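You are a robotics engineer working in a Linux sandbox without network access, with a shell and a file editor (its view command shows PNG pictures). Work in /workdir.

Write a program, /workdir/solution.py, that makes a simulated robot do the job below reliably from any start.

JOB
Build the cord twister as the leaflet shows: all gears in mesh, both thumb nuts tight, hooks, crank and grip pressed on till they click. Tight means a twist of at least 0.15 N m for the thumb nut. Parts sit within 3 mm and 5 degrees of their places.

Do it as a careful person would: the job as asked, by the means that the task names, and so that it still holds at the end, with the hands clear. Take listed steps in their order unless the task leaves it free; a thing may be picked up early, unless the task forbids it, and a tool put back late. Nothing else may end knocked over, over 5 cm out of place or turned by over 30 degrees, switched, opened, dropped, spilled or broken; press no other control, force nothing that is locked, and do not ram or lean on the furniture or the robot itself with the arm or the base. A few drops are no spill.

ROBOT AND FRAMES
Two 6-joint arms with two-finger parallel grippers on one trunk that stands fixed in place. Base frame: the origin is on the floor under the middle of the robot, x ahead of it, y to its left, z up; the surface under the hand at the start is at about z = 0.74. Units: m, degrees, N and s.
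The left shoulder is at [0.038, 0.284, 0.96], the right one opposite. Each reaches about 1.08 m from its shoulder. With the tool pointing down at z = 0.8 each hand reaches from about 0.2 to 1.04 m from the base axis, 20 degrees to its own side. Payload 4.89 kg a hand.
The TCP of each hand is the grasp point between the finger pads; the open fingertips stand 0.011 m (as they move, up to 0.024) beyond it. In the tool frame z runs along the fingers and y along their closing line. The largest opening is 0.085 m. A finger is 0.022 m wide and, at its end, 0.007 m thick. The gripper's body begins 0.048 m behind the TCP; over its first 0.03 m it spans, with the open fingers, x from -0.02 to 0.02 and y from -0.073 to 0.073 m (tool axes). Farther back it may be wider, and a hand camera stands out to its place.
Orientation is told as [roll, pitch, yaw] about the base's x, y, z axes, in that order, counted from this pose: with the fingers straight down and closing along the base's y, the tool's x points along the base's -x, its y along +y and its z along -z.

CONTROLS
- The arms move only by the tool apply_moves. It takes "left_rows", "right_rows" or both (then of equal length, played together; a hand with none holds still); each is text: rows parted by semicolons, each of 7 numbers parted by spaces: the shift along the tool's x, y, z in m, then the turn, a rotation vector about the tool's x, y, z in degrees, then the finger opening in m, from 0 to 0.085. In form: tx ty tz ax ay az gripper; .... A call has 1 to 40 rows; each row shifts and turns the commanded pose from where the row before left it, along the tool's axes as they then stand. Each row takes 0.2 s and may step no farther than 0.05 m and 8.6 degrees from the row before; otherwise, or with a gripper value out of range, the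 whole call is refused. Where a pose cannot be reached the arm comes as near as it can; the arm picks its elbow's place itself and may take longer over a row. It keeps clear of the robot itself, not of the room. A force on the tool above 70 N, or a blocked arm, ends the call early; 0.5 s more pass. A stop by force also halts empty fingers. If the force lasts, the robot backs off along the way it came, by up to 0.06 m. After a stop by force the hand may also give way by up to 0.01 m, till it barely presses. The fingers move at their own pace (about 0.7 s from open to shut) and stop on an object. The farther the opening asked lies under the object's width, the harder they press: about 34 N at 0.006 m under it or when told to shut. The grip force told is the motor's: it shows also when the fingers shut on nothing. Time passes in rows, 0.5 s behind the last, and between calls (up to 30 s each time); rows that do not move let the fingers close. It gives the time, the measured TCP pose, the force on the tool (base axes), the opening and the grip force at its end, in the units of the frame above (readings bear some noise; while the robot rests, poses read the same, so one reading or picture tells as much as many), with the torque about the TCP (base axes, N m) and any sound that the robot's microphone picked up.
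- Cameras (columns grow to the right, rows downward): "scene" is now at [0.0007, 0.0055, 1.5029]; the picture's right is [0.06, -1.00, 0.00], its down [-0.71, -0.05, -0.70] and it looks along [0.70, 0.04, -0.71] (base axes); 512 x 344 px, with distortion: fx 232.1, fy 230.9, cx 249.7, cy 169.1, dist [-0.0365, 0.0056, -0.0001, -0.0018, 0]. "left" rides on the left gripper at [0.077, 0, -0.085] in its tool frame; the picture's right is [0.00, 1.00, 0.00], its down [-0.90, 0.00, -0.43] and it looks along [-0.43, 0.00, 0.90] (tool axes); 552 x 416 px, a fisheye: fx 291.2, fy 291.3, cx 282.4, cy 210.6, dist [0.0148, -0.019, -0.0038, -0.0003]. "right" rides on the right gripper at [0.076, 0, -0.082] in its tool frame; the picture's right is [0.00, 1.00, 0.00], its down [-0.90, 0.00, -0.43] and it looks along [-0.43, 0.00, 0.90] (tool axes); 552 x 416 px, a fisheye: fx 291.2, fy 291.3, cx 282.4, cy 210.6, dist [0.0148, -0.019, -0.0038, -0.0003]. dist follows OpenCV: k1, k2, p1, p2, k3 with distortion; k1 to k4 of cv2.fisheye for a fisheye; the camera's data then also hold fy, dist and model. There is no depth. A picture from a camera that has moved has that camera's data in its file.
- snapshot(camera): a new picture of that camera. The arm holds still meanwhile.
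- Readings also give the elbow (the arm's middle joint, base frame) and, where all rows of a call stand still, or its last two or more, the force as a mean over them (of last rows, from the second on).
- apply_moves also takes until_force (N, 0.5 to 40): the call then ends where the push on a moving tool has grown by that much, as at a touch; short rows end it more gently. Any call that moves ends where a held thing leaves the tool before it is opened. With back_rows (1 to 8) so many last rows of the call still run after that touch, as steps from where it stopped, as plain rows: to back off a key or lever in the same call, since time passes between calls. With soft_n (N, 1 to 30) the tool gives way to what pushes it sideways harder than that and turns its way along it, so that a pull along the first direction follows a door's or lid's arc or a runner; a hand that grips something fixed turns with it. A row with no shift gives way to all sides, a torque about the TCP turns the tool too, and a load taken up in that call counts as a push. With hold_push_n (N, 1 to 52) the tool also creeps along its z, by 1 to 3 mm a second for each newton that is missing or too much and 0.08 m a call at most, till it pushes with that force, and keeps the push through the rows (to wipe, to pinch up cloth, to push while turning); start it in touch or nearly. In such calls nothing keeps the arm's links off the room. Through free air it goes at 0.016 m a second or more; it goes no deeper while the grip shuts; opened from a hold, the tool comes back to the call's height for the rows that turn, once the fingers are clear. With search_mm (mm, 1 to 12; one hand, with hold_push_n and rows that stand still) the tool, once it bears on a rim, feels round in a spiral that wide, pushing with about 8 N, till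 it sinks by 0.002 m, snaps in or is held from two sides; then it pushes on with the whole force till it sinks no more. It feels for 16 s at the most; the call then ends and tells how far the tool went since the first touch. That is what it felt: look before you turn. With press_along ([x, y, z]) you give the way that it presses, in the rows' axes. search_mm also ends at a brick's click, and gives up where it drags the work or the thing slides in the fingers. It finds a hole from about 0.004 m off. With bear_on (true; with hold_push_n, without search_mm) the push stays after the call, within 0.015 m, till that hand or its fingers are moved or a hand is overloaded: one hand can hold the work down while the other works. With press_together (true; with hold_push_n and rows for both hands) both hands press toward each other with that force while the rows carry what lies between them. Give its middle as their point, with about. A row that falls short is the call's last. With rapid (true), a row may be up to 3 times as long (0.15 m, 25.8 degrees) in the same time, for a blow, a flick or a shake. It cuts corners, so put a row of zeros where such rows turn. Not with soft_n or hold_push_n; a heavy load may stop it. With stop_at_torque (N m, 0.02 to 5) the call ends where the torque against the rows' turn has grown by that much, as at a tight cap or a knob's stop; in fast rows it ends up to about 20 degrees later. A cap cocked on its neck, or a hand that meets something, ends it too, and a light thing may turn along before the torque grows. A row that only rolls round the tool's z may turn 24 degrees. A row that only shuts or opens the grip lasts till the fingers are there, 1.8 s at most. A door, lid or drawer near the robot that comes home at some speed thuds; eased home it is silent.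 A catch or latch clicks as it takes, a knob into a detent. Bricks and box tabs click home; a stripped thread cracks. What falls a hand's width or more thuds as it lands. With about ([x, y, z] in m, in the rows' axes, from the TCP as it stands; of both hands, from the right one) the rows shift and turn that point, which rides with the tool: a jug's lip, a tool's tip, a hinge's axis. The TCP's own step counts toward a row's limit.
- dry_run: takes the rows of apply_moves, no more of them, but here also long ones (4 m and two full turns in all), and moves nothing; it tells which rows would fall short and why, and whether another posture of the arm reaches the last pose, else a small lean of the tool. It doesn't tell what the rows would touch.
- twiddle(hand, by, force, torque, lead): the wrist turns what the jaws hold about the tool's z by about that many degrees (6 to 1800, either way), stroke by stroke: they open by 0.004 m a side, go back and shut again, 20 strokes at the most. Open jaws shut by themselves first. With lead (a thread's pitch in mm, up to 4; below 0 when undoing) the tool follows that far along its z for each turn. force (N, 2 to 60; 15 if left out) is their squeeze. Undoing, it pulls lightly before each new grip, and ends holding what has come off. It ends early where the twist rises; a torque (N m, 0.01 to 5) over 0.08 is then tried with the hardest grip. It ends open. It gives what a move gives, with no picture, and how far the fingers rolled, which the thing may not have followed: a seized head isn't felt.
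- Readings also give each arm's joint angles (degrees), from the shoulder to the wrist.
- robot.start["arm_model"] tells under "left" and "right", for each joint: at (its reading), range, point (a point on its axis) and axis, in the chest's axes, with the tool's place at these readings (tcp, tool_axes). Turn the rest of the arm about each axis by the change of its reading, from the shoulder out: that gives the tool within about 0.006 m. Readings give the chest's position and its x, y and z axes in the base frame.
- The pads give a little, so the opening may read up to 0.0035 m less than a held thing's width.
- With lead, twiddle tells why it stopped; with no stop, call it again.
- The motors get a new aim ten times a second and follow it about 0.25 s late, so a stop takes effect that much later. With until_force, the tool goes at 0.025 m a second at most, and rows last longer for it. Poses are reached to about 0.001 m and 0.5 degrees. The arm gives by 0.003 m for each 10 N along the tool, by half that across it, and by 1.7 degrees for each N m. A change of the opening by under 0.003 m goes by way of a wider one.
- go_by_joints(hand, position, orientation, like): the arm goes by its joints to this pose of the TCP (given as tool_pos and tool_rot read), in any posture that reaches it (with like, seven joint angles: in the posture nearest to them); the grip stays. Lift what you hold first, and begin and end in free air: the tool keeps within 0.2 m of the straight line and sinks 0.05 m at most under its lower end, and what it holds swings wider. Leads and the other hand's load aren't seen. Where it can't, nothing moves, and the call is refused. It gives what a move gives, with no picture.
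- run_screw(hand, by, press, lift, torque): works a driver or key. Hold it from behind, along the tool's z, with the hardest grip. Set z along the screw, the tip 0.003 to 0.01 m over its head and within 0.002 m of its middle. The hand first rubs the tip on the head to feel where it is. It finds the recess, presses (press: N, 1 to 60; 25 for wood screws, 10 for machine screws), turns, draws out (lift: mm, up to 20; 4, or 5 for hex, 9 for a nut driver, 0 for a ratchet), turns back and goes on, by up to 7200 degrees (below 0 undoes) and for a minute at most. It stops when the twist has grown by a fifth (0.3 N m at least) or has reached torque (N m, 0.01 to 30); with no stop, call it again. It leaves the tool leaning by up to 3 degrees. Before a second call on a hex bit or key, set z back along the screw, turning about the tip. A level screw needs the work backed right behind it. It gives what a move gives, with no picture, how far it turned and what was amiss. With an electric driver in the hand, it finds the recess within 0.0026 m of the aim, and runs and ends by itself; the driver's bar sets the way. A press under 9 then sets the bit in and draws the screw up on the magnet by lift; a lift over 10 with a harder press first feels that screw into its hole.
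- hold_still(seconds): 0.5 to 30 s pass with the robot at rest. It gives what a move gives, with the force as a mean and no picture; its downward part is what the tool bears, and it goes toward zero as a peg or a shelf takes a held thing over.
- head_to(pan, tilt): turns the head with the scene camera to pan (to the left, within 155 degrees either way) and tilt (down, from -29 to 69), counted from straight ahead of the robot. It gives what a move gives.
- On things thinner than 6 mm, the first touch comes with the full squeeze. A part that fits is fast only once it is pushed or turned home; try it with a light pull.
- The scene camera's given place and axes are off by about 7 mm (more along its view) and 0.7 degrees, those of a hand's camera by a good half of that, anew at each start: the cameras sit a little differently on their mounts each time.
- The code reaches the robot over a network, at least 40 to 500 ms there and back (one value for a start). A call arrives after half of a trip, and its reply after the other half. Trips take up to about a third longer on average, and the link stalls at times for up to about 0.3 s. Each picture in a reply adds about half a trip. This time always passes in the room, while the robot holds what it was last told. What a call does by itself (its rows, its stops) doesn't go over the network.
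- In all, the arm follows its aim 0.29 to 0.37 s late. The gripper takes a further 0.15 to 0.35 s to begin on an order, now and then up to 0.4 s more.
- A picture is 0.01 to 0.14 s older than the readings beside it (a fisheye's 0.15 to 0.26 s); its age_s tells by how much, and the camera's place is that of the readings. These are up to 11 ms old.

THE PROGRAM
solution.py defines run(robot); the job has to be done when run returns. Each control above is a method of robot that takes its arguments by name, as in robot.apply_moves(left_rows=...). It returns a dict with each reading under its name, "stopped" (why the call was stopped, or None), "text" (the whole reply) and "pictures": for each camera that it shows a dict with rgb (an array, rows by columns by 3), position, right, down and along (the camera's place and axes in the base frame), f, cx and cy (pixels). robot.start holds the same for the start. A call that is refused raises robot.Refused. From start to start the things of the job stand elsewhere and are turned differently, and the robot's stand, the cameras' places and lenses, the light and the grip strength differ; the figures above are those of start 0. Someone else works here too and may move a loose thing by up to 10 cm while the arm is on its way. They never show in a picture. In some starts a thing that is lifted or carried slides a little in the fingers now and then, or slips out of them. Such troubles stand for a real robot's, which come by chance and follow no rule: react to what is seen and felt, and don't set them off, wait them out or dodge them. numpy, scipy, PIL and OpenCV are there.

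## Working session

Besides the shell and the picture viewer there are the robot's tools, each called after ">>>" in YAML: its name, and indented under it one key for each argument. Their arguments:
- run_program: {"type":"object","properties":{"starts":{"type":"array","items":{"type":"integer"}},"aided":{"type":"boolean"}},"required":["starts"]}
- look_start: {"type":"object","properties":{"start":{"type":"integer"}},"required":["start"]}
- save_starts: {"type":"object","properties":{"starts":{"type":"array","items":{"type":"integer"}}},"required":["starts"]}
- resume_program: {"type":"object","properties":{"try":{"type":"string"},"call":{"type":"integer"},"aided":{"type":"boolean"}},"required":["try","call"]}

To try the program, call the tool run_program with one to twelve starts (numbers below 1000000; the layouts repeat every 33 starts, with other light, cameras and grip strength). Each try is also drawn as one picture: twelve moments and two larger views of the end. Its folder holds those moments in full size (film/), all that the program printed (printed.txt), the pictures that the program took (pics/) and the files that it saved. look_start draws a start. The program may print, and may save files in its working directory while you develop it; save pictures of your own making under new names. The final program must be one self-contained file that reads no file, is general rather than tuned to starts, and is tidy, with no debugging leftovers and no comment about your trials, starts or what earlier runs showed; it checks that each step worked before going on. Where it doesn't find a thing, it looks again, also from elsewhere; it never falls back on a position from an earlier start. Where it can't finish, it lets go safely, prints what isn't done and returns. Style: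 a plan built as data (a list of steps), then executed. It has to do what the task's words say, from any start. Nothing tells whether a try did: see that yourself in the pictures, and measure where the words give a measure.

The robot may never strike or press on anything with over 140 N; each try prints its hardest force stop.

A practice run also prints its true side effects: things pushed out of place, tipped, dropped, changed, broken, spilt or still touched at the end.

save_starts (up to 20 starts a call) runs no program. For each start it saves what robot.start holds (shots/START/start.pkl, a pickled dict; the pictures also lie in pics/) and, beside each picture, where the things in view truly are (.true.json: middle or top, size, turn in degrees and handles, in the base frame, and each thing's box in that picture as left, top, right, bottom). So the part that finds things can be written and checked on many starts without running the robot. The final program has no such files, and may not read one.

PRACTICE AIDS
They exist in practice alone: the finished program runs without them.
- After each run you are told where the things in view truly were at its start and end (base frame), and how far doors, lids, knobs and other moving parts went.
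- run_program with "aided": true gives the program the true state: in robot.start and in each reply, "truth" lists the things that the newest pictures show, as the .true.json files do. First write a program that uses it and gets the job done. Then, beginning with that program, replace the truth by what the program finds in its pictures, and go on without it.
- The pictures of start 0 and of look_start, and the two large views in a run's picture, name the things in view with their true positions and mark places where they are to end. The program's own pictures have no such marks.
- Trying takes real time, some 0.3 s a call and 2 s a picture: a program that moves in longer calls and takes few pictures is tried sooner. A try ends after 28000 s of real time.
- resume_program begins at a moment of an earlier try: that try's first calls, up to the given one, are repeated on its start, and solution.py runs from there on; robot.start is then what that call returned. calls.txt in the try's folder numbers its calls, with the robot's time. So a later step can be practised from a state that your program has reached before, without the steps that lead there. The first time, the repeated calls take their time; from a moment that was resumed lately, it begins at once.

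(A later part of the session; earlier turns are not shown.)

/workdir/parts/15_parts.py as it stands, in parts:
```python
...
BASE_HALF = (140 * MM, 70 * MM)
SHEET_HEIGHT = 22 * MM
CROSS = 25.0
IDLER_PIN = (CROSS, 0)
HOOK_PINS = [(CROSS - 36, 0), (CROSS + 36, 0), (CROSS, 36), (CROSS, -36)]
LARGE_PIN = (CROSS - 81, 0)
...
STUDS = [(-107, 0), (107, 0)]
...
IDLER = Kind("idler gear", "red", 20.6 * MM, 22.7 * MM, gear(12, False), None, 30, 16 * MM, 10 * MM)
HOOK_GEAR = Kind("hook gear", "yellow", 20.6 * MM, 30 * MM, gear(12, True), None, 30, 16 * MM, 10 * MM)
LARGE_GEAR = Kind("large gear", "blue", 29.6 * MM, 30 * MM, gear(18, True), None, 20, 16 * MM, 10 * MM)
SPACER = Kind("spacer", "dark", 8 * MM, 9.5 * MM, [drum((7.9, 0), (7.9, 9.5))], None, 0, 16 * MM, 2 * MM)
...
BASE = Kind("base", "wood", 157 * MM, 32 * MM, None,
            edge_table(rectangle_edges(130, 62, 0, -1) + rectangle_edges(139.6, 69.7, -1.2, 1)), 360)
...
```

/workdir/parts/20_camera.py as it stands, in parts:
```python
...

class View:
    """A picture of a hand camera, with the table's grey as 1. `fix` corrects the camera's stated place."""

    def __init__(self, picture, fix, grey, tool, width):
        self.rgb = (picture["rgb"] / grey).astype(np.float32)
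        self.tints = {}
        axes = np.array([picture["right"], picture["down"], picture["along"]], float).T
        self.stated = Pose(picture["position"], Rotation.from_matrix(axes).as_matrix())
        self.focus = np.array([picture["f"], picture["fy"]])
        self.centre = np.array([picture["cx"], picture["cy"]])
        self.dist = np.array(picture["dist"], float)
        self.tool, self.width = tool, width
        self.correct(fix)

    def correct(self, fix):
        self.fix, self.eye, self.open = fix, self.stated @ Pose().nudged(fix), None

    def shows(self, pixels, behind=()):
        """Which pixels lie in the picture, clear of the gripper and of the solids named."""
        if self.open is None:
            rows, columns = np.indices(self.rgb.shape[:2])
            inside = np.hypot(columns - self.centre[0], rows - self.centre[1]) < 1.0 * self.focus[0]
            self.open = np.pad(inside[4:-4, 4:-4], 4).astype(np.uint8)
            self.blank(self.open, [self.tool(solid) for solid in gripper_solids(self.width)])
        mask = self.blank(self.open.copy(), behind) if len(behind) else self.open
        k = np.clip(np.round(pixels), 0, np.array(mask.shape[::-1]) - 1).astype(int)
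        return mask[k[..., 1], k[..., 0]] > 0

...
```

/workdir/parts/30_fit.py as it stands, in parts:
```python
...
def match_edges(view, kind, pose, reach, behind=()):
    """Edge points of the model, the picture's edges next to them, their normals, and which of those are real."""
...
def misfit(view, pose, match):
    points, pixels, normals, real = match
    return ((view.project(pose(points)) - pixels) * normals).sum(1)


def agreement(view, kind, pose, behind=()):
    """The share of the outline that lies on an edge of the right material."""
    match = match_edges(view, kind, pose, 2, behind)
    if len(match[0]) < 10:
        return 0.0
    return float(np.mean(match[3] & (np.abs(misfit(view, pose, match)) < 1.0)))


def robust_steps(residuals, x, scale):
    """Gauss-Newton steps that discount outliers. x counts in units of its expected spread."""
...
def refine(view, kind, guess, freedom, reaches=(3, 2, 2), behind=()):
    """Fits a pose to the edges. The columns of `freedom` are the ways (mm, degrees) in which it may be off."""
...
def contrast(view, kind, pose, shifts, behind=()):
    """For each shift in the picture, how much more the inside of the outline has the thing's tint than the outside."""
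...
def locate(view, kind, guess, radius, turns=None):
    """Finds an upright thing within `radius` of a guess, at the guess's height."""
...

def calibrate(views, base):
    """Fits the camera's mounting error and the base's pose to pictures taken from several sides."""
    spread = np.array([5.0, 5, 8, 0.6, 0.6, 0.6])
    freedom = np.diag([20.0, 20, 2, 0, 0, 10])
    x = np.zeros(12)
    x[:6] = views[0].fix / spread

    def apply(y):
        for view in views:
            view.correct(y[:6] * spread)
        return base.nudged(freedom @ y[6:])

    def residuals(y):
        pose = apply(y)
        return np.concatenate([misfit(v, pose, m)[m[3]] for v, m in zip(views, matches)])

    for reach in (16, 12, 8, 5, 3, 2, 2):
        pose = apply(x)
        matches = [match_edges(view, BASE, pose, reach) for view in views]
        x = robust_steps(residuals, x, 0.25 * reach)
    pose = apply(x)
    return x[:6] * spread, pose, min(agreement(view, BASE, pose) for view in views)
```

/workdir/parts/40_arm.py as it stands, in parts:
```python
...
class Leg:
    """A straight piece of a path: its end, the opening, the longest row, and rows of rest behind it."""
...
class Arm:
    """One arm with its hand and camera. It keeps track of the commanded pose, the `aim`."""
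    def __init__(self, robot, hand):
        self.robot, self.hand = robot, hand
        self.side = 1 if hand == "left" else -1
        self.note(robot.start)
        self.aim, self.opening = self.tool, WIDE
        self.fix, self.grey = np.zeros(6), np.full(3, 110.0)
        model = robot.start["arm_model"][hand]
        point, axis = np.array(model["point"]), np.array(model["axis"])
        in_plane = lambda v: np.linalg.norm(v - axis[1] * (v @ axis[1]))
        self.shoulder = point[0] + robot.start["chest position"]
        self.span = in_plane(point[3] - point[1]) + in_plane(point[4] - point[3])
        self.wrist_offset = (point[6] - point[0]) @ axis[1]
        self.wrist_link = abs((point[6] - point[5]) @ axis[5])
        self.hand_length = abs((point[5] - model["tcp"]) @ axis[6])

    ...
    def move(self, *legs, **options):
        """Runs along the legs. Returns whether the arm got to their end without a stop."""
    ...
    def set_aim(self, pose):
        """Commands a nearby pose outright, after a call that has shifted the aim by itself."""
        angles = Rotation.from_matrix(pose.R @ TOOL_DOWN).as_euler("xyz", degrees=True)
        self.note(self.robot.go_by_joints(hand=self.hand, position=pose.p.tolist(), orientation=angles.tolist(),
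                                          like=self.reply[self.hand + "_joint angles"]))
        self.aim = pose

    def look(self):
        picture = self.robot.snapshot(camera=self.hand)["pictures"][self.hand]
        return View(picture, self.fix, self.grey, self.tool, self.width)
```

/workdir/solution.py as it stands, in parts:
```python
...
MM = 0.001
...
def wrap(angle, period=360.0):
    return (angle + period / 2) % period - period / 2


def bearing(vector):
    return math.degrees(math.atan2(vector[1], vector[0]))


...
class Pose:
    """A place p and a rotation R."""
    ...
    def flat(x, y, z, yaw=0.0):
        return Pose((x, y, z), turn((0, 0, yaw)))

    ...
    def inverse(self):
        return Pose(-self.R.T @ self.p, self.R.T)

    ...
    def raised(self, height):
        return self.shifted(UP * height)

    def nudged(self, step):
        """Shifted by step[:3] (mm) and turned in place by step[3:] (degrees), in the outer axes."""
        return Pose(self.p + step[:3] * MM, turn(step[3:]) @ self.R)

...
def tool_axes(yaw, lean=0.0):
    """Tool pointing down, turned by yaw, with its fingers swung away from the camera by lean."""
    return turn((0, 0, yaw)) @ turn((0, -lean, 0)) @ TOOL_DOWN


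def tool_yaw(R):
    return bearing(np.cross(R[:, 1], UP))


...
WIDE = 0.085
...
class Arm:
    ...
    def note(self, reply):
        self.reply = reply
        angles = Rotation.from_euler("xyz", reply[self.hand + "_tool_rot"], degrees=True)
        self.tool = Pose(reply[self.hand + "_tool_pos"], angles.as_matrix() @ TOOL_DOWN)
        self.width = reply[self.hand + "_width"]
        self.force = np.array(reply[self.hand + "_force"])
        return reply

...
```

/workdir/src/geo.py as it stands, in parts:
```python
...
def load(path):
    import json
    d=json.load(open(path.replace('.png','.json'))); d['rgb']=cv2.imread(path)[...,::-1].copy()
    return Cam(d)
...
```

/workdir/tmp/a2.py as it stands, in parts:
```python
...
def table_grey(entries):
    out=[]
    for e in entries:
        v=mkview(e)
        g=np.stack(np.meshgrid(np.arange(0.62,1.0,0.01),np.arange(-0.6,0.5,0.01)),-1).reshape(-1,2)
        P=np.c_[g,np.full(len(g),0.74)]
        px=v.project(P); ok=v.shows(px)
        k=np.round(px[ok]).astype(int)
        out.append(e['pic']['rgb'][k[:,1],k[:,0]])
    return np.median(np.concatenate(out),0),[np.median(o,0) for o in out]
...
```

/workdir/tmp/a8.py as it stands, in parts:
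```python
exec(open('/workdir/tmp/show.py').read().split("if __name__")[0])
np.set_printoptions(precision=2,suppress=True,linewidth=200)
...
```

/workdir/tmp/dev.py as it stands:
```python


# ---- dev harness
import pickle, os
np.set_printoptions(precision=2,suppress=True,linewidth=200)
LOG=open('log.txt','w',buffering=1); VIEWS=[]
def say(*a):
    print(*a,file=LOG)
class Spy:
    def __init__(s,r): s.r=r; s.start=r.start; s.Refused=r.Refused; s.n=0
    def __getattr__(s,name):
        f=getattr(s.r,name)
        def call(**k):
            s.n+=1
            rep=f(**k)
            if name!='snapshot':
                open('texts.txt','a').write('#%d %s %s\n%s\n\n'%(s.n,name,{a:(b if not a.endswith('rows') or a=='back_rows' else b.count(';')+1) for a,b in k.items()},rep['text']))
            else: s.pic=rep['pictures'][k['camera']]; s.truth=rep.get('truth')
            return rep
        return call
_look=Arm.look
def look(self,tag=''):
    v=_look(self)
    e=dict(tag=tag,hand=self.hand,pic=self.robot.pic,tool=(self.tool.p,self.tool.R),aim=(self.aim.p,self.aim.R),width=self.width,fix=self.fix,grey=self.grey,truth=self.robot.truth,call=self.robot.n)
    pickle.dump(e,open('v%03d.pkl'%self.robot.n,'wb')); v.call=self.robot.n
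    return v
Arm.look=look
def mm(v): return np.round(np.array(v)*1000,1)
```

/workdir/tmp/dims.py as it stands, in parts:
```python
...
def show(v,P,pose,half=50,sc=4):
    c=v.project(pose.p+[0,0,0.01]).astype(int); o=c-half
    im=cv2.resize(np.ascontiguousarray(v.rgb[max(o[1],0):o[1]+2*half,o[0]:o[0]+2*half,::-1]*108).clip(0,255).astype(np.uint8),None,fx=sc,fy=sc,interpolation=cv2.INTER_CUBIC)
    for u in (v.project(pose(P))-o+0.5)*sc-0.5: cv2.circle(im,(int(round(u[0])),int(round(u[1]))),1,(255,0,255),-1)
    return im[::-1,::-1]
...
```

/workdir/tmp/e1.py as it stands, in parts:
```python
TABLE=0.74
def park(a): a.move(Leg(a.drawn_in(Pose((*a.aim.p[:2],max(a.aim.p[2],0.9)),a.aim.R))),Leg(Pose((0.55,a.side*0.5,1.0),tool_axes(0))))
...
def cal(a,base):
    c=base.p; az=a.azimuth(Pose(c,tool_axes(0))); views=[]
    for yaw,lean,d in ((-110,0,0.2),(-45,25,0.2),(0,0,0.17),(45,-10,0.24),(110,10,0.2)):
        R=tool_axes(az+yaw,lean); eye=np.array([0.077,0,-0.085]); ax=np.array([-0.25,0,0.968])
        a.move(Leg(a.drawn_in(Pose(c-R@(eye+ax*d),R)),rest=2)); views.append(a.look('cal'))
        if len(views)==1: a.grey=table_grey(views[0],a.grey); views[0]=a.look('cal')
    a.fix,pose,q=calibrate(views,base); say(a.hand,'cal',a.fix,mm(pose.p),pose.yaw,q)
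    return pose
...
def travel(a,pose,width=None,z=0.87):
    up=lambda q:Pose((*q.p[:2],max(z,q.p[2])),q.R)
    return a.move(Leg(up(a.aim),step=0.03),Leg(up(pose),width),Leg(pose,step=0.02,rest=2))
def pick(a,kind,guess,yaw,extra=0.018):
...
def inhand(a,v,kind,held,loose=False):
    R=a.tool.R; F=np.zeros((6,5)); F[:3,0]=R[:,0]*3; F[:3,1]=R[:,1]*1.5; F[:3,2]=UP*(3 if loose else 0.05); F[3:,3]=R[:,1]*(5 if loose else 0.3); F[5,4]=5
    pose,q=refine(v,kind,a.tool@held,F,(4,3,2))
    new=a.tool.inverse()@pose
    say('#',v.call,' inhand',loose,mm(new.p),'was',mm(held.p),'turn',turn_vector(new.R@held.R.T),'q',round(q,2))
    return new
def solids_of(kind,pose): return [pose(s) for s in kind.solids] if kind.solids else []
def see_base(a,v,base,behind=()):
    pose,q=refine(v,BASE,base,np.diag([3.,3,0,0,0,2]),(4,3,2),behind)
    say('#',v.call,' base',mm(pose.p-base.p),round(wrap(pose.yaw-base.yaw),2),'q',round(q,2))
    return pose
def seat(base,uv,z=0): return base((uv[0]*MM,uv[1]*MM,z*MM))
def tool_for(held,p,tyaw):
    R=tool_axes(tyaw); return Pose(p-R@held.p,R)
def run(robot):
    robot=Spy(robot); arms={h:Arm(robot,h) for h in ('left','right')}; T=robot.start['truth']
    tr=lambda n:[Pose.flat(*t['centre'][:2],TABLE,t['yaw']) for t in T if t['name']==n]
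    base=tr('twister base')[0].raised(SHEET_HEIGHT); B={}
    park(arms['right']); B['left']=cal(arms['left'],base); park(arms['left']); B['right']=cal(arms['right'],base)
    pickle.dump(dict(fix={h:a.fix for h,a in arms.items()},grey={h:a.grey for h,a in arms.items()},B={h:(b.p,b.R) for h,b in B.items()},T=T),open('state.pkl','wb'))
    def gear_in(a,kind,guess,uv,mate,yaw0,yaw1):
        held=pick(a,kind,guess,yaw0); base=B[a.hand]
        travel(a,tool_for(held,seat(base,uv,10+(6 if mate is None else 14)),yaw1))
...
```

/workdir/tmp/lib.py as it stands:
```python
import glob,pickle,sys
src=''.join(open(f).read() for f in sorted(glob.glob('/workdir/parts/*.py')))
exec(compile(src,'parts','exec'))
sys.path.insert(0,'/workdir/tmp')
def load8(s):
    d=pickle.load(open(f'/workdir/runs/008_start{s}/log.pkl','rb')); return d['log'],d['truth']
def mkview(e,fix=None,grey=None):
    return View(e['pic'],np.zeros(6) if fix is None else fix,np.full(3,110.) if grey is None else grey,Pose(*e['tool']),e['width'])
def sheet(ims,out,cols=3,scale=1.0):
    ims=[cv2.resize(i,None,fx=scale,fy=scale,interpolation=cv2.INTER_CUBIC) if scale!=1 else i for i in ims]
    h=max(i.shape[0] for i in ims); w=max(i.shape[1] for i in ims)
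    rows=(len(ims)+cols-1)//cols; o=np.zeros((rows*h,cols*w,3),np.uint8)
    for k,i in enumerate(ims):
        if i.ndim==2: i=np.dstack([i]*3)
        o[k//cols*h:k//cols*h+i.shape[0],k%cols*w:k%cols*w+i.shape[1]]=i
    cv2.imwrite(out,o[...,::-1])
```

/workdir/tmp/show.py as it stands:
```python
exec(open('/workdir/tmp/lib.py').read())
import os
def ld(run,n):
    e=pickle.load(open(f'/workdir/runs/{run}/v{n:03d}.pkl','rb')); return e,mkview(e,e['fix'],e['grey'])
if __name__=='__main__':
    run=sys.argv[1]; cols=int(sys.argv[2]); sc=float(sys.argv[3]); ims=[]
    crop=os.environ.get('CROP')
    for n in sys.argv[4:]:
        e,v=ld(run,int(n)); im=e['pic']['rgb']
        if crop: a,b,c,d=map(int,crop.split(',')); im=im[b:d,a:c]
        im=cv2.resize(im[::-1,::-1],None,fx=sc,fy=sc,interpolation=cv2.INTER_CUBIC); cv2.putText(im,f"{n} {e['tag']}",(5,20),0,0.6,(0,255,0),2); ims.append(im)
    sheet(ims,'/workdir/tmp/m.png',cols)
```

```bash
cd /workdir && python3 - <<'E'
p='parts/20_camera.py'; s=open(p).read()
a=s.index('class View:'); b=s.index('    def shows(')
s=s[:a]+'''class View:
    """A picture of a hand camera, with the table's grey as 1. `mount` is the camera's pose on the tool."""

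    def __init__(self, picture, grey, tool, mount, width):
        self.rgb = (picture["rgb"] / grey).astype(np.float32)
        self.tints = {}
        self.focus = np.array([picture["f"], picture["fy"]])
        self.centre = np.array([picture["cx"], picture["cy"]])
        self.dist = np.array(picture["dist"], float)
        self.tool, self.width = tool, width
        self.remount(mount)

    def remount(self, mount):
        self.mount, self.eye, self.open = mount, self.tool @ mount, None

'''+s[b:]
open(p,'w').write(s)
p='parts/30_fit.py'; s=open(p).read()
a=s.index('def calibrate(')
s=s[:a]+'''def calibrate(views, base):
    """Fits the camera's mount and the base's pose to pictures taken from several sides."""
    stated = views[0].mount
    spread = np.array([5.0, 5, 8, 0.6, 0.6, 0.6])
    freedom = np.diag([20.0, 20, 0.3, 0, 0, 10])
    x = np.zeros(12)

    def apply(y):
        mount = stated.nudged(y[:6] * spread)
        for view in views:
            view.remount(mount)
        return base.nudged(freedom @ y[6:])

    def residuals(y):
        pose = apply(y)
        return np.concatenate([misfit(v, pose, m)[m[3]] for v, m in zip(views, matches)])

    for reach in (16, 12, 8, 5, 3, 2, 2):
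        pose = apply(x)
        matches = [match_edges(view, BASE, pose, reach) for view in views]
        x = robust_steps(residuals, x, 0.25 * reach)
    pose = apply(x)
    return views[0].mount, Pose((*pose.p[:2], base.p[2]), pose.R), min(agreement(v, BASE, pose) for v in views)


'''
open(p,'w').write(s)
p='parts/40_arm.py'; s=open(p).read()
s=s.replace('''        self.fix, self.grey = np.zeros(6), np.full(3, 110.0)
''','''        camera = robot.start["pictures"][hand]
        axes = Rotation.from_matrix(np.array([camera["right"], camera["down"], camera["along"]], float).T)
        self.mount = self.tool.inverse() @ Pose(camera["position"], axes.as_matrix())
        self.grey = np.full(3, 130.0)
''').replace("View(picture, self.fix, self.grey, self.tool, self.width)","View(picture, self.grey, self.tool, self.mount, self.width)")
open(p,'w').write(s)
p='parts/15_parts.py'; s=open(p).read()
s=s.replace("SHEET_HEIGHT = 22 * MM","SHEET_HEIGHT = 21.8 * MM")
open(p,'w').write(s)
p='tmp/dev.py'; s=open(p).read()
s=s.replace("fix=self.fix,","mount=(self.mount.p,self.mount.R),")
s=s.replace("rep['text']))","'\\n'.join(l for l in rep['text'].split('\\n') if not any(w in l for w in ('joint','elbow','chest','head pan')) and not l.startswith('right_' if ('left_rows' in k or k.get('hand')=='left') else 'left_'))))")
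s=s.replace("s.truth=rep.get('truth')","s.truth=rep.get('truth'); s.seen+=s.truth or []").replace("s.n=0","s.n=0; s.seen=list(r.start.get('truth') or [])")
open(p,'w').write(s)
p='tmp/lib.py'; s=open(p).read()
a=s.index('def mkview'); b=s.index('def sheet')
s=s[:a]+'''def stated(e):
    c=e['pic']; return Pose(*e['tool']).inverse()@Pose(c['position'],Rotation.from_matrix(np.array([c['right'],c['down'],c['along']],float).T).as_matrix())
def mkview(e,mount=None,grey=None):
    return View(e['pic'],e.get('grey',np.full(3,130.)) if grey is None else grey,Pose(*e['tool']),mount or (Pose(*e['mount']) if 'mount' in e else stated(e)),e['width'])
'''+s[b:]
open(p,'w').write(s)
p='tmp/show.py'; s=open(p).read()
s=s.replace("mkview(e,e['fix'],e['grey'])","mkview(e)")
open(p,'w').write(s)
s=open('tmp/e1.py').read()
s=s[:s.index('def run(')].replace("a.fix,pose,q=calibrate(views,base); say(a.hand,'cal',a.fix,","a.mount,pose,q=calibrate(views,base); say(a.hand,'cal',mm(a.mount.p),")
s+='''
def heard(a): return [l for l in a.reply['text'].split('\\n') if not l.startswith(('left','right','time','chest','head')) and l]
def resync(a):
    a.aim=Pose(a.tool.p,tool_axes(tool_yaw(a.tool.R)))
def leave(a,kind,extra=0.010,up=0.04):
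    a.move(Leg(a.aim,kind.grip_width+extra,rest=3),Leg(a.aim.raised(up),step=0.01,rest=2))
def descend(a,goal,top,force=15):
    a.move(Leg(goal.raised(top+0.004),step=0.004),Leg(goal.raised(top+0.001),step=0.001,rest=1)); say(' above',mm(a.tool.p-goal.p),a.force)
    ok=a.move(Leg(goal.raised(-0.002),step=0.0015,rest=1),until_force=force)
    say(' in',ok,mm(a.tool.p-goal.p),'aim',mm(a.aim.p-goal.p),a.force,a.reply[a.hand+'_wrist_torque'],heard(a))
def push(a,goal,n=10,rows=5,**k):
    a.move(Leg(a.aim,rest=rows),hold_push_n=n,**k)
    say(' push',n,k,mm(a.tool.p-goal.p),a.force,mm(a.width),heard(a)); resync(a)
def setup(robot):
    robot=Spy(robot); arms={h:Arm(robot,h) for h in ('left','right')}
    return robot,arms
def truths(robot,n):
    out={}
    for t in robot.seen:
        if t['name']==n and t['foot_top_z'][0]<(0.745 if n!='cross plate' else 0.76): out[tuple(np.round(t['centre'][:2],2))]=Pose.flat(*t['centre'][:2],t['foot_top_z'][0] if n=='cross plate' else TABLE,t['yaw'])
    return list(out.values())
'''
open('tmp/e0.py','w').write(s)
E
cat > tmp/e2.py <<'E'
def run(robot):
    robot,arms=setup(robot); tr=lambda n:truths(robot,n)
    base=tr('twister base')[0].raised(SHEET_HEIGHT); B={}
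    park(arms['right']); B['left']=cal(arms['left'],base); park(arms['left']); B['right']=cal(arms['right'],base)
    pickle.dump(dict(mount={h:(a.mount.p,a.mount.R) for h,a in arms.items()},grey={h:a.grey for h,a in arms.items()},B={h:(b.p,b.R) for h,b in B.items()},seen=robot.seen),open('state.pkl','wb'))
    def put(a,kind,guess,uv,mate,yaw0,yaw1,top=12):
        held=pick(a,kind,guess,yaw0); base=B[a.hand]
        travel(a,tool_for(held,seat(base,uv,top+(6 if mate is None else 12)),yaw1))
        v=a.look('hover'); held=inhand(a,v,kind,held)
        own=solids_of(kind,a.tool@held); base=see_base(a,v,base,own)
        if mate is not None:
            mk,muv=mate; c=seat(base,muv)
            poses=[Pose.flat(*c,y) for y in np.arange(0,mk.period,2)]
            sc=[contrast(v,mk,p,np.zeros((1,2)),own)[0] for p in poses]
            mp,q=refine(v,mk,poses[int(np.argmax(sc))],np.diag([.5,.5,0,0,0,5]),(3,2),own)
            say(' mate',mm(mp.p-c),round(mp.yaw,1),round(q,2))
            phi=bearing(seat(base,uv)-c); na,nb=360/mk.period,360/kind.period
            want=phi+180-(180-na*(phi-mp.yaw))/nb
            yaw1+=wrap(want-(Pose(R=tool_axes(yaw1))@held).yaw,kind.period)
        goal=tool_for(held,seat(base,uv),yaw1)
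        descend(a,goal,top*MM); pushed=a.tool.p[2]-goal.p[2]>0.0015
        if pushed: push(a,goal,10,search_mm=3)
        a.look('in'); leave(a,kind)
        if pushed: a.set_aim(a.aim)
        v=a.look('after'); pose,q=locate(v,kind,Pose.flat(*seat(base,uv),0),0.003)
        say('#',v.call,' after',mm(pose.p-seat(base,uv)),round(pose.yaw,1),round(q,2))
    r,l=arms['right'],arms['left']
    put(r,IDLER,tr('idler gear')[0],IDLER_PIN,None,0,0); park(r)
    for g,uv,y in zip(tr('hook gear'),HOOK_PINS,(90,-90,0,90)):
        put(l,HOOK_GEAR,g,uv,(IDLER,IDLER_PIN),0,y)
    put(l,LARGE_GEAR,tr('large gear')[0],LARGE_PIN,(HOOK_GEAR,HOOK_PINS[0]),0,90)
    park(l)
    sp=sorted(tr('spacer'),key=lambda p:p.p[1])
    put(r,SPACER,sp[0],STUDS[1],None,0,-90,31)
    put(r,SPACER,sp[1],STUDS[0],None,90,90,31)
    park(r)
    print(open('log.txt').read()[-100:])
E
cat parts/*.py tmp/dev.py tmp/e0.py tmp/e2.py > solution.py; python3 -c "import solution" ; rm -f log.txt
```

```text
(no output)
```

>>> run_program:
  starts: [0]
  aided: true

```text
start 0: the program ran to its end; ended at 260 s after 119 calls; force stops 0; side effects: none; picture: runs/010_start0/film.png
truly, at the start (base frame, m): twister base middle [0.778, -0.05, 0.766], turned -90.0 degrees; idler gear middle [0.625, -0.071, 0.751], turned -89.0 degrees; large gear middle [0.764, 0.203, 0.755], turned -148.0 degrees; hook gear middle [0.679, 0.322, 0.755], turned -61.0 degrees; hook gear middle [0.651, 0.41, 0.755], turned 126.0 degrees; hook gear middle [0.642, 0.251, 0.755], turned 79.0 degrees; hook gear middle [0.76, 0.35, 0.755], turned -83.0 degrees; spacer middle [0.877, -0.082, 0.745], turned -123.0 degrees; spacer middle [0.824, -0.404, 0.745], turned 31.0 degrees; cross plate middle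 [0.912, 0.259, 0.76], turned -94.0 degrees; thumb nut middle [0.736, -0.347, 0.747], turned 175.0 degrees; thumb nut middle [0.796, -0.313, 0.747], turned -22.0 degrees; cord hook middle [0.745, 0.127, 0.759], turned 96.0 degrees; cord hook middle [0.642, -0.216, 0.759], turned -179.0 degrees; cord hook middle [0.77, -0.243, 0.759], turned 151.0 degrees; crank middle [0.917, -0.239, 0.75], turned -26.0 degrees
truly, at the end (base frame, m): twister base middle [0.778, -0.05, 0.766], turned -90.0 degrees; idler gear middle [0.778, -0.075, 0.773], turned -89.0 degrees; large gear middle [0.778, 0.006, 0.777], turned -50.0 degrees; hook gear middle [0.778, -0.039, 0.777], turned 44.0 degrees; hook gear middle [0.778, -0.111, 0.777], turned 44.0 degrees; hook gear middle [0.814, -0.075, 0.777], turned 73.0 degrees; hook gear middle [0.742, -0.075, 0.777], turned 13.0 degrees; spacer middle [0.877, -0.082, 0.745], turned -123.0 degrees; spacer middle [0.778, -0.157, 0.767], turned -59.0 degrees; cross plate middle [0.912, 0.259, 0.76], turned -94.0 degrees; thumb nut middle [0.736, -0.347, 0.747], turned 175.0 degrees; thumb nut middle [0.796, -0.313, 0.747], turned -22.0 degrees; cord hook middle [0.745, 0.127, 0.759], turned 96.0 degrees; cord hook middle [0.642, -0.216, 0.759], turned -179.0 degrees; cord hook middle [0.945, -0.052, 0.759], turned 150.0 degrees; cord hook middle [0.77, -0.243, 0.759], turned 151.0 degrees
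1.2] aim [ 0.  0. -2.] [ 0.8 -0.3 -0.6] [0.04, 0.0, 0.0] []
# 118  after [-0.7  2.9  0. ] -4.3 0.41
```

```bash
cd /workdir && cat runs/010_start0/log.txt | grep -v "^ down\|^ shut" | cut -c1-330; tail -3 runs/010_start0/calls.txt
```

```text
left cal [ 75.9   4.6 -84.4] [778.  -50.  761.8] -89.84163330998355 0.9764890282131662
right cal [ 78.6   0.3 -94.9] [778.  -49.9 761.8] -90.1527771976897 0.9862385321100917
# 26 pick idler gear found [0.7 0.1 0. ] -88.7 q 0.92
# 30  inhand False [ 0.   0.1 34.4] was [-0.1  0.  34.4] turn [ 0.   -0.09  0.01] q 0.95
# 30  base [0.2 0.2 0. ] 0.11 q 0.98
 above [ 0.5  0.3 13.6] [0.5 0.  0.3]
 in True [ 0.5 -0.1  0.5] aim [ 0.  0. -2.] [-0.3 -0.3  3.6] [0.01, 0.09, -0.02] []
# 35  after [ 0.4 -0.4  0. ] 1.2 0.97
# 38 pick hook gear found [0.7 0.3 0. ] -61.0 q 0.97
# 42  inhand False [-0.4  0.1 34.3] was [-0.7  0.  34.3] turn [ 0.    0.02 -0.23] q 0.97
# 42  base [-0.3 -0.   0. ] 0.0 q 0.96
 mate [0.3 0.2 0. ] 1.6 1.0
 above [ 0.4 -0.7 11.9] [0.2 0.8 0.7]
 in True [-0.   0.3 -0.2] aim [ 0.  0. -2.] [1.7 1.2 7.1] [-0.02, 0.05, 0.0] []
# 47  after [0.  0.3 0. ] 14.6 0.94
# 49 pick hook gear found [0.7 0.4 0. ] 126.6 q 0.98
# 53  inhand False [-0.1  0.2 33.5] was [ 0.   0.  33.5] turn [-0.   -0.03  0.52] q 0.98
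# 53  base [ 0.1 -0.8  0. ] -0.06 q 0.98
 mate [0.1 0.4 0. ] 1.4 0.82
 above [ 0.9 -0.6 12.1] [0.  0.6 0.5]
 in True [ 0.4 -0.   0.2] aim [ 0.  0. -2.] [-0.5  1.2  5.7] [0.02, 0.12, -0.03] []
# 58  after [0.2 0.  0. ] 13.6 0.88
# 60 pick hook gear found [0.5 0.3 0. ] 79.4 q 0.96
# 64  inhand False [-0.4  0.3 32.6] was [-0.8  0.  32.6] turn [ 0.   -0.05 -0.18] q 0.96
# 64  base [-0.1 -0.1  0. ] -0.07 q 0.82
 mate [0.6 0.1 0. ] 1.5 0.93
 above [ 0.6  0.6 11.2] [ 0.1 -0.5  1.2]
 in True [0.9 0.1 0.5] aim [ 0.  0. -2.] [-1.8  1.   6.6] [0.07, 0.07, -0.02] []
# 69  after [ 0.9 -0.2  0. ] 13.6 0.9
# 71 pick hook gear found [0.4 0.7 0. ] -82.9 q 0.95
# 75  inhand False [ 0.2  0.1 32.5] was [ 0.2  0.  32.5] turn [ 0.    0.11 -0.31] q 0.96
# 75  base [-0.2 -0.3  0. ] -0.14 q 0.9
 mate [0.4 1.  0. ] 2.3 0.72
 above [ 0.8  0.3 11.4] [-0.2  0.7  2.6]
 in False [ 0.6  0.4 10.9] aim [ 0.   0.  10.9] [-0.3  0.6  1.9] [0.03, 0.03, 0.04] ["stopped in row 8 (left hand): the force on the tool changed by as much as was asked; the commanded pose now lies on the row's line, as far along as the tool got"]
 push 10 {'search_mm': 3} [ 0.1  0.6 -0.1] [0.3 0.2 1.9] 15.2 ['the left tool went since the first touch: [-0.0004, 0.0002, -0.0109]', 'stopped in row 6 (left hand): it sank and bears again, or is held from two sides; the commanded pose is now the measured one']
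# 82  after [0.3 0.7 0. ] 13.7 0.94
# 84 pick large gear found [0.3 0.4 0. ] -148.1 q 0.95
# 88  inhand False [ 0.1  0.3 34.7] was [ 0.3  0.  34.7] turn [ 0.    0.02 -0.13] q 0.97
# 88  base [-0.  1.  0.] 0.03 q 0.9
 mate [ 0.2 -0.9  0. ] 14.7 0.96
 above [ 0.6  0.8 13.7] [-0.3  0.   0.8]
 in True [ 0.2 -0.4  0.1] aim [ 0.  0. -2.] [-0.2  0.7  3.4] [0.06, 0.01, 0.01] []
# 93  after [ 0.  -0.5  0. ] 10.3 0.98
# 96 pick spacer found [0.  0.3 0. ] 33.9 q 1.0
# 100  inhand False [ 2.   0.2 31.6] was [ 2.1  0.  31.6] turn [ 0.   -0.    4.42] q 1.0
# 100  base [ 0.6 -0.3  0. ] -0.0 q 1.0
 above [ 2.5  0.7 37.3] [-0.3  0.1  0.6]
 in False [ 1.5  0.6 30.4] aim [ 0.   0.  30.4] [-1.7 -0.4  1.5] [-0.01, 0.06, 0.01] ["stopped in row 10 (right hand): the force on the tool changed by as much as was asked; the commanded pose now lies on the row's line, as far along as the tool got"]
 push 10 {'search_mm': 3} [-0.4  0.6  0.2] [ 0.7 -0.3  1.3] 15.2 ['the right tool went since the first touch: [-0.002, -0.0004, -0.0302]', 'stopped in row 6 (right hand): it sank and bears again, or is held from two sides; the commanded pose is now the measured one']
# 107  after [-0.1 -0.1  0. ] 7.1 0.86
# 109 pick spacer found [-0.3  0.1  0. ] -128.6 q 0.97
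# 113  inhand False [-1.9 -0.4 36. ] was [-0.6  0.  36. ] turn [-0.    0.    0.06] q 0.17
# 113  base [-0.5  0.1  0. ] -0.07 q 1.0
 above [ 0.6 -0.5 32.1] [-0.6  0.   0.1]
 in True [ 0.3  0.7 -1.2] aim [ 0.  0. -2.] [ 0.8 -0.3 -0.6] [0.04, 0.0, 0.0] []
# 118  after [-0.7  2.9  0. ] -4.3 0.41
117 256.1 s apply_moves
118 256.2 s snapshot
119 260.4 s apply_moves
```

```bash
cd /workdir && grep -A3 "pick" runs/010_start0/log.txt | grep "pick\|down\|shut" | cut -c1-150; sed -n '/^#110 /,/^#113/p' runs/010_start0/texts.txt | cut -c1-300;  python3 tmp/show.py 010_start0 3 1.1 96 100 107 109 113 93
```

```text
# 26 pick idler gear found [0.7 0.1 0. ] -88.7 q 0.92
 down True [0.2 0.3 0.1] [ 0.  -0.9 -0.2]
 shut [0.1 0.3 0.1] 16.0 33.7 [ 0.3 -0.6  1.3]
# 38 pick hook gear found [0.7 0.3 0. ] -61.0 q 0.97
 down True [-0.7 -0.7 -0.2] [-1.   0.3  0.2]
 shut [-0.7 -0.7  0. ] 16.0 21.3 [ 0.6 -0.2  1. ]
# 49 pick hook gear found [0.7 0.4 0. ] 126.6 q 0.98
 down True [-0.   0.4 -1. ] [-0.1  0.7  0.2]
 shut [-0.   0.4 -0.8] 15.5 23.1 [-0.1  0.   1.1]
# 60 pick hook gear found [0.5 0.3 0. ] 79.4 q 0.96
 down True [-0.7  0.2 -1.7] [0.1 0.5 0.2]
 shut [-0.7  0.2 -1.7] 15.6 23.3 [-0.8  0.   0.3]
# 71 pick hook gear found [0.4 0.7 0. ] -82.9 q 0.95
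 down True [ 0.2  0.9 -1.9] [ 0.2 -0.3  0.1]
 shut [ 0.2  0.9 -1.8] 16.0 22.6 [ 0.7  0.7 -0.2]
# 84 pick large gear found [0.3 0.4 0. ] -148.1 q 0.95
 down True [0.1 0.8 0.3] [ 0.3 -0.3 -0.2]
 shut [0.2 0.9 0.4] 15.4 23.5 [0. 0. 0.]
# 96 pick spacer found [0.  0.3 0. ] 33.9 q 1.0
 down True [2.2 0.7 5.1] [ 0.   0.  -0.1]
 shut [2.2 0.8 5.3] 15.3 34.0 [0.2 0.4 0.7]
# 109 pick spacer found [-0.3  0.1  0. ] -128.6 q 0.97
 down False [ 0.7 -0.7  9.6] [ 0.7 -0.4  0.7]
 shut [-0.4 -0.5  9.7] 9.4 0.0 [ 0.6 -0.4 -0.8]
#110 apply_moves {'right_rows': 5, 'until_force': 6}
time_s: 239.2
right_tool_pos: [0.8774, -0.0826, 0.7759]
right_tool_rot: [0.1, 0.1, 90.0]
right_force: [0.7, -0.4, 0.7]
right_wrist_torque: [0.03, 0.03, -0.03]
right_width: 0.0336
right_grasp_force: 0.0
stopped in row 4 (right hand): the force on the tool changed by as much as was asked; the commanded pose now lies on the row's line, as far along as the tool got

#111 apply_moves {'right_rows': 3}
time_s: 241.1
right_tool_pos: [0.8763, -0.0824, 0.776]
right_tool_rot: [0.1, 0.1, 90.0]
right_force: [0.6, -0.4, -0.8]
right_mean force: [0.48, 0.12, 0.0]
right_wrist_torque: [-0.02, 0.01, 0.0]
right_width: 0.0094
right_grasp_force: 0.0

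#112 apply_moves {'right_rows': 12}
time_s: 244.3
right_tool_pos: [0.779, 0.0568, 0.8334]
right_tool_rot: [0.1, 0.1, 90.0]
right_force: [0.1, 0.0, 0.4]
right_mean force: [0.01, -0.12, -0.15]
right_wrist_torque: [-0.01, 0.01, 0.0]
right_width: 0.0094
right_grasp_force: 0.1

#114 apply_moves {'right_rows': 6}
time_s: 246.6
right_tool_pos: [0.7782, 0.0547, 0.8299]
right_tool_rot: [0.1, 0.1, 90.0]
right_force: [-0.6, 0.0, 0.1]
right_wrist_torque: [0.0, 0.05, 0.0]
right_width: 0.0094
right_grasp_force: 0.0

#115 apply_moves {'right_rows': 24, 'until_force': 15}
time_s: 252.2
right_tool_pos: [0.7779, 0.0559, 0.7966]
right_tool_rot: [0.1, 0.1, 90.0]
right_force: [0.8, -0.3, -0.6]
right_wrist_torque: [0.04, 0.0, 0.0]
right_width: 0.0094
right_grasp_force: 0.1

#117 apply_moves {'right_rows': 11}
time_s: 256.1
right_tool_pos: [0.7783, 0.056, 0.8347]
right_tool_rot: [0.1, 0.1, 90.0]
right_force: [0.0, 0.4, -0.6]
right_mean force: [-0.09, -0.07, 0.21]
right_wrist_torque: [0.02, -0.03, 0.01]
right_width: 0.0262
right_grasp_force: 0.0

#119 apply_moves {'right_rows': 16}
time_s: 260.4
right_tool_pos: [0.547, -0.4997, 0.9968]
right_tool_rot: [0.4, -0.3, 0.0]
right_force: [-0.3, -1.1, -0.1]
right_wrist_torque: [0.02, 0.0, -0.03]
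right_width: 0.0262
right_grasp_force: 0.1
```

View /workdir/tmp/m.png

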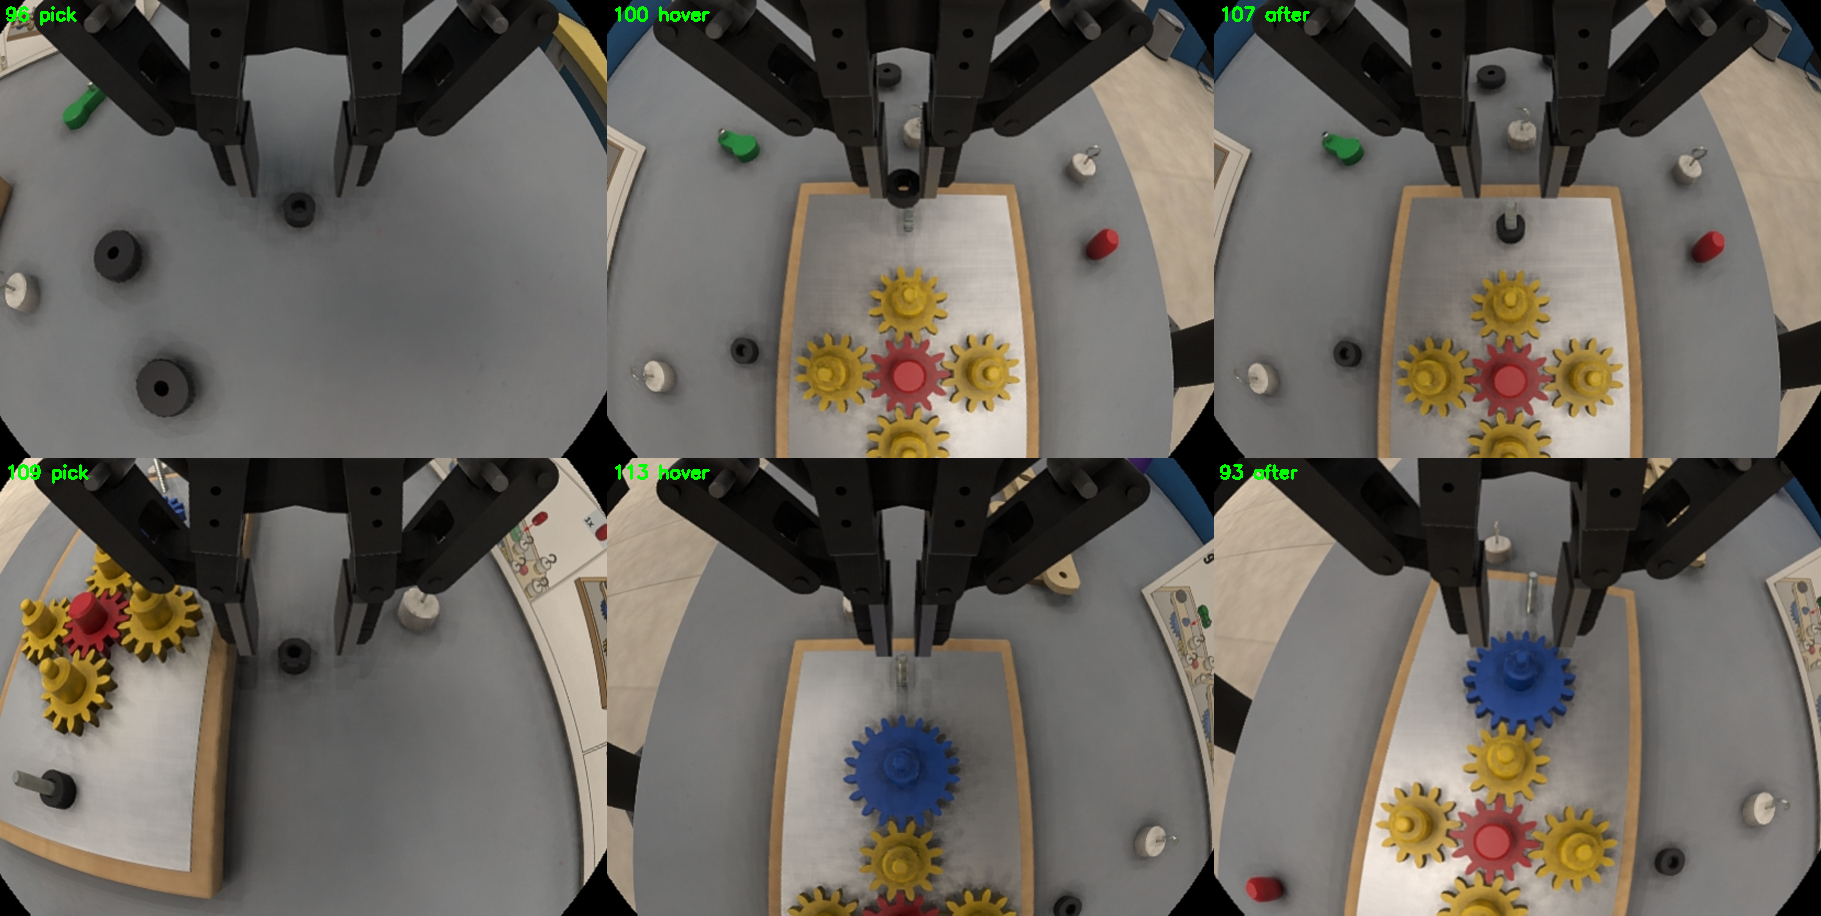

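```bash
cd /workdir && cat >> tmp/e0.py <<'E'
def restore(robot,run='010_start0'):
    robot,arms=setup(robot); st=pickle.load(open(f'/workdir/runs/{run}/state.pkl','rb')); robot.seen=st['seen']
    for h,a in arms.items():
        a.mount=Pose(*st['mount'][h]); a.grey=st['grey'][h]; a.opening=min(WIDE,max(0,a.width)); resync(a)
    return robot,arms,{h:Pose(*b) for h,b in st['B'].items()}
_setup=setup
def setup(robot):
    st=pickle.load(open('/workdir/shots/0/start.pkl','rb'))
    if 'arm_model' not in robot.start or 'left' not in robot.start.get('pictures',{}):
        robot.start['arm_model']=st['arm_model']; robot.start['pictures']=st['pictures']
    return _setup(robot)
E
cat > tmp/e3.py <<'E'
def run(robot):
    robot,arms,B=restore(robot); tr=lambda n:truths(robot,n); r,l=arms['right'],arms['left']
    r.set_aim(r.aim); l.set_aim(l.aim)
    # left camera looks level toward -y
    R=tool_axes(-90,64.5)
    l.move(Leg(Pose((0.62,0.13,1.04),R),0.085,rest=2))
    eye=(l.tool@l.mount); say('eye',eye.p,eye.R[:,2])
    poses=[]
    for yaw,w,z in ((90,0.016,1.0),(90,0.034,1.0),(90,0.06,1.0),(0,0.034,1.0),(0,0.034,0.93),(90,0.034,0.93)):
        r.move(Leg(Pose((0.62,-0.02,z-0.03),tool_axes(yaw)),w,rest=5)); v=l.look('grip'); l.note(r.reply); poses.append((v.call,r.tool.p,r.tool.R,r.width))
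    pickle.dump(poses,open('poses.pkl','wb'))
    park(r); park(l)
    # spacer
    a=r; kind=SPACER; base=B['right']
    sp=sorted(tr('spacer'),key=lambda p:p.p[1])
    held=pick(a,kind,sp[1],0)
    travel(a,tool_for(held,seat(base,STUDS[0],38),90))
    v=a.look('hover'); held=inhand(a,v,kind,held); base=see_base(a,v,base)
    goal=tool_for(held,seat(base,STUDS[0]),90); descend(a,goal,0.031)
    if a.tool.p[2]-goal.p[2]>0.0015: push(a,goal,10,search_mm=3)
    leave(a,kind,up=0.05); park(r)
    print(open('log.txt').read()[-100:])
E
cat parts/*.py tmp/dev.py tmp/e0.py tmp/e3.py > solution.py; python3 -c "import solution" ; rm -f log.txt
```

```text
(no output)
```

>>> resume_program:
  try: "010_start0"
  call: 119
  aided: true

```text
start 0: the program ran to its end; ended at 347 s after 28 calls; force stops 0; side effects: none; picture: runs/011_start0/film.png
truly, at the start (base frame, m): twister base middle [0.778, -0.05, 0.766], turned -90.0 degrees; idler gear middle [0.625, -0.071, 0.751], turned -89.0 degrees; large gear middle [0.764, 0.203, 0.755], turned -148.0 degrees; hook gear middle [0.679, 0.322, 0.755], turned -61.0 degrees; hook gear middle [0.651, 0.41, 0.755], turned 126.0 degrees; hook gear middle [0.642, 0.251, 0.755], turned 79.0 degrees; hook gear middle [0.76, 0.35, 0.755], turned -83.0 degrees; spacer middle [0.877, -0.082, 0.745], turned -123.0 degrees; spacer middle [0.824, -0.404, 0.745], turned 31.0 degrees; cross plate middle [0.912, 0.259, 0.76], turned -94.0 degrees; thumb nut middle [0.736, -0.347, 0.747], turned 175.0 degrees; thumb nut middle [0.796, -0.313, 0.747], turned -22.0 degrees; cord hook middle [0.745, 0.127, 0.759], turned 96.0 degrees; cord hook middle [0.642, -0.216, 0.759], turned -179.0 degrees; cord hook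 middle [0.77, -0.243, 0.759], turned 151.0 degrees; crank middle [0.917, -0.239, 0.75], turned -26.0 degrees
truly, at the end (base frame, m): twister base middle [0.777, -0.05, 0.766], turned -91.0 degrees; idler gear middle [0.777, -0.075, 0.773], turned -90.0 degrees; large gear middle [0.778, 0.006, 0.777], turned -51.0 degrees; hook gear middle [0.777, -0.039, 0.777], turned 44.0 degrees; hook gear middle [0.776, -0.111, 0.777], turned 43.0 degrees; hook gear middle [0.813, -0.076, 0.777], turned 73.0 degrees; hook gear middle [0.741, -0.075, 0.777], turned 13.0 degrees; spacer middle [0.779, 0.056, 0.767], turned -124.0 degrees; spacer middle [0.808, -0.184, 0.766], turned 143.0 degrees; cross plate middle [0.912, 0.259, 0.76], turned -94.0 degrees; thumb nut middle [0.736, -0.347, 0.747], turned 175.0 degrees; thumb nut middle [0.796, -0.313, 0.747], turned -22.0 degrees; cord hook middle [0.745, 0.127, 0.759], turned 96.0 degrees; cord hook middle [0.642, -0.216, 0.759], turned -179.0 degrees; cord hook middle [0.945, -0.052, 0.759], turned 150.0 degrees; cord hook middle [0.77, -0.243, 0.759], turned 151.0 degrees
 4.8 7.5] [-1.6  1.   7. ] 8.8 ['the right tool went since the first touch: [0.0019, 0.0034, 0.0]']
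```

```bash
cd /workdir && cat runs/011_start0/log.txt | cut -c1-300; ls runs/011_start0; cat runs/011_start0/calls.txt | sed -n '1,3p;118,150p'; python3 tmp/show.py 011_start0 3 1.1 5 7 9 11 13 15 19 23
```

```text
eye [0.63 0.24 1.01] [ 0. -1. -0.]
# 19 pick spacer found [9.5 5.8 0. ] -123.0 q 0.0
 down True [ 0.2  0.1 -0.1] [ 0.6 -0.3 -0.2]
 shut [0.2 0.1 0. ] 9.9 0.0 [ 0.5 -0.1 -0.2]
# 23  inhand False [-0.1  0.5 26.3] was [ 0.1  0.  26.3] turn [-0.    0.   -0.05] q 0.08
# 23  base [-2.2 -0.5  0. ] -0.52 q 1.0
 above [ 0.9  0.7 31.1] [ 0.   0.4 -0.4]
 in False [0.9 1.4 7.6] aim [0.  0.  7.6] [-0.2  0.2  1.3] [0.01, -0.02, 0.0] ["stopped in row 24 (right hand): the force on the tool changed by as much as was asked; the commanded pose now lies on the row's line, as far along as the tool got"]
 push 10 {'search_mm': 3} [2.8 4.8 7.5] [-1.6  1.   7. ] 8.8 ['the right tool went since the first touch: [0.0019, 0.0034, 0.0]']
calls.txt
film
film.png
log.txt
pics
poses.pkl
printed.txt
solution.py
texts.txt
v005.pkl
v007.pkl
v009.pkl
v011.pkl
v013.pkl
v015.pkl
v019.pkl
v023.pkl
1 2.4 s apply_moves
2 6.8 s apply_moves
3 6.9 s snapshot
118 259.8 s snapshot
119 263.9 s apply_moves
120 264.9 s go_by_joints
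121 266.0 s go_by_joints
122 271.0 s apply_moves
123 275.0 s apply_moves
124 275.1 s snapshot
125 277.6 s apply_moves
126 277.8 s snapshot
127 280.3 s apply_moves
128 280.4 s snapshot
129 284.5 s apply_moves
130 284.6 s snapshot
131 286.9 s apply_moves
132 287.0 s snapshot
133 291.1 s apply_moves
134 291.2 s snapshot
135 294.7 s apply_moves
136 299.6 s apply_moves
137 304.6 s apply_moves
138 304.7 s snapshot
139 307.1 s apply_moves
140 308.9 s apply_moves
141 313.7 s apply_moves
142 313.8 s snapshot
143 315.9 s apply_moves
144 321.3 s apply_moves
145 338.8 s apply_moves
146 342.4 s apply_moves
147 346.6 s apply_moves
```

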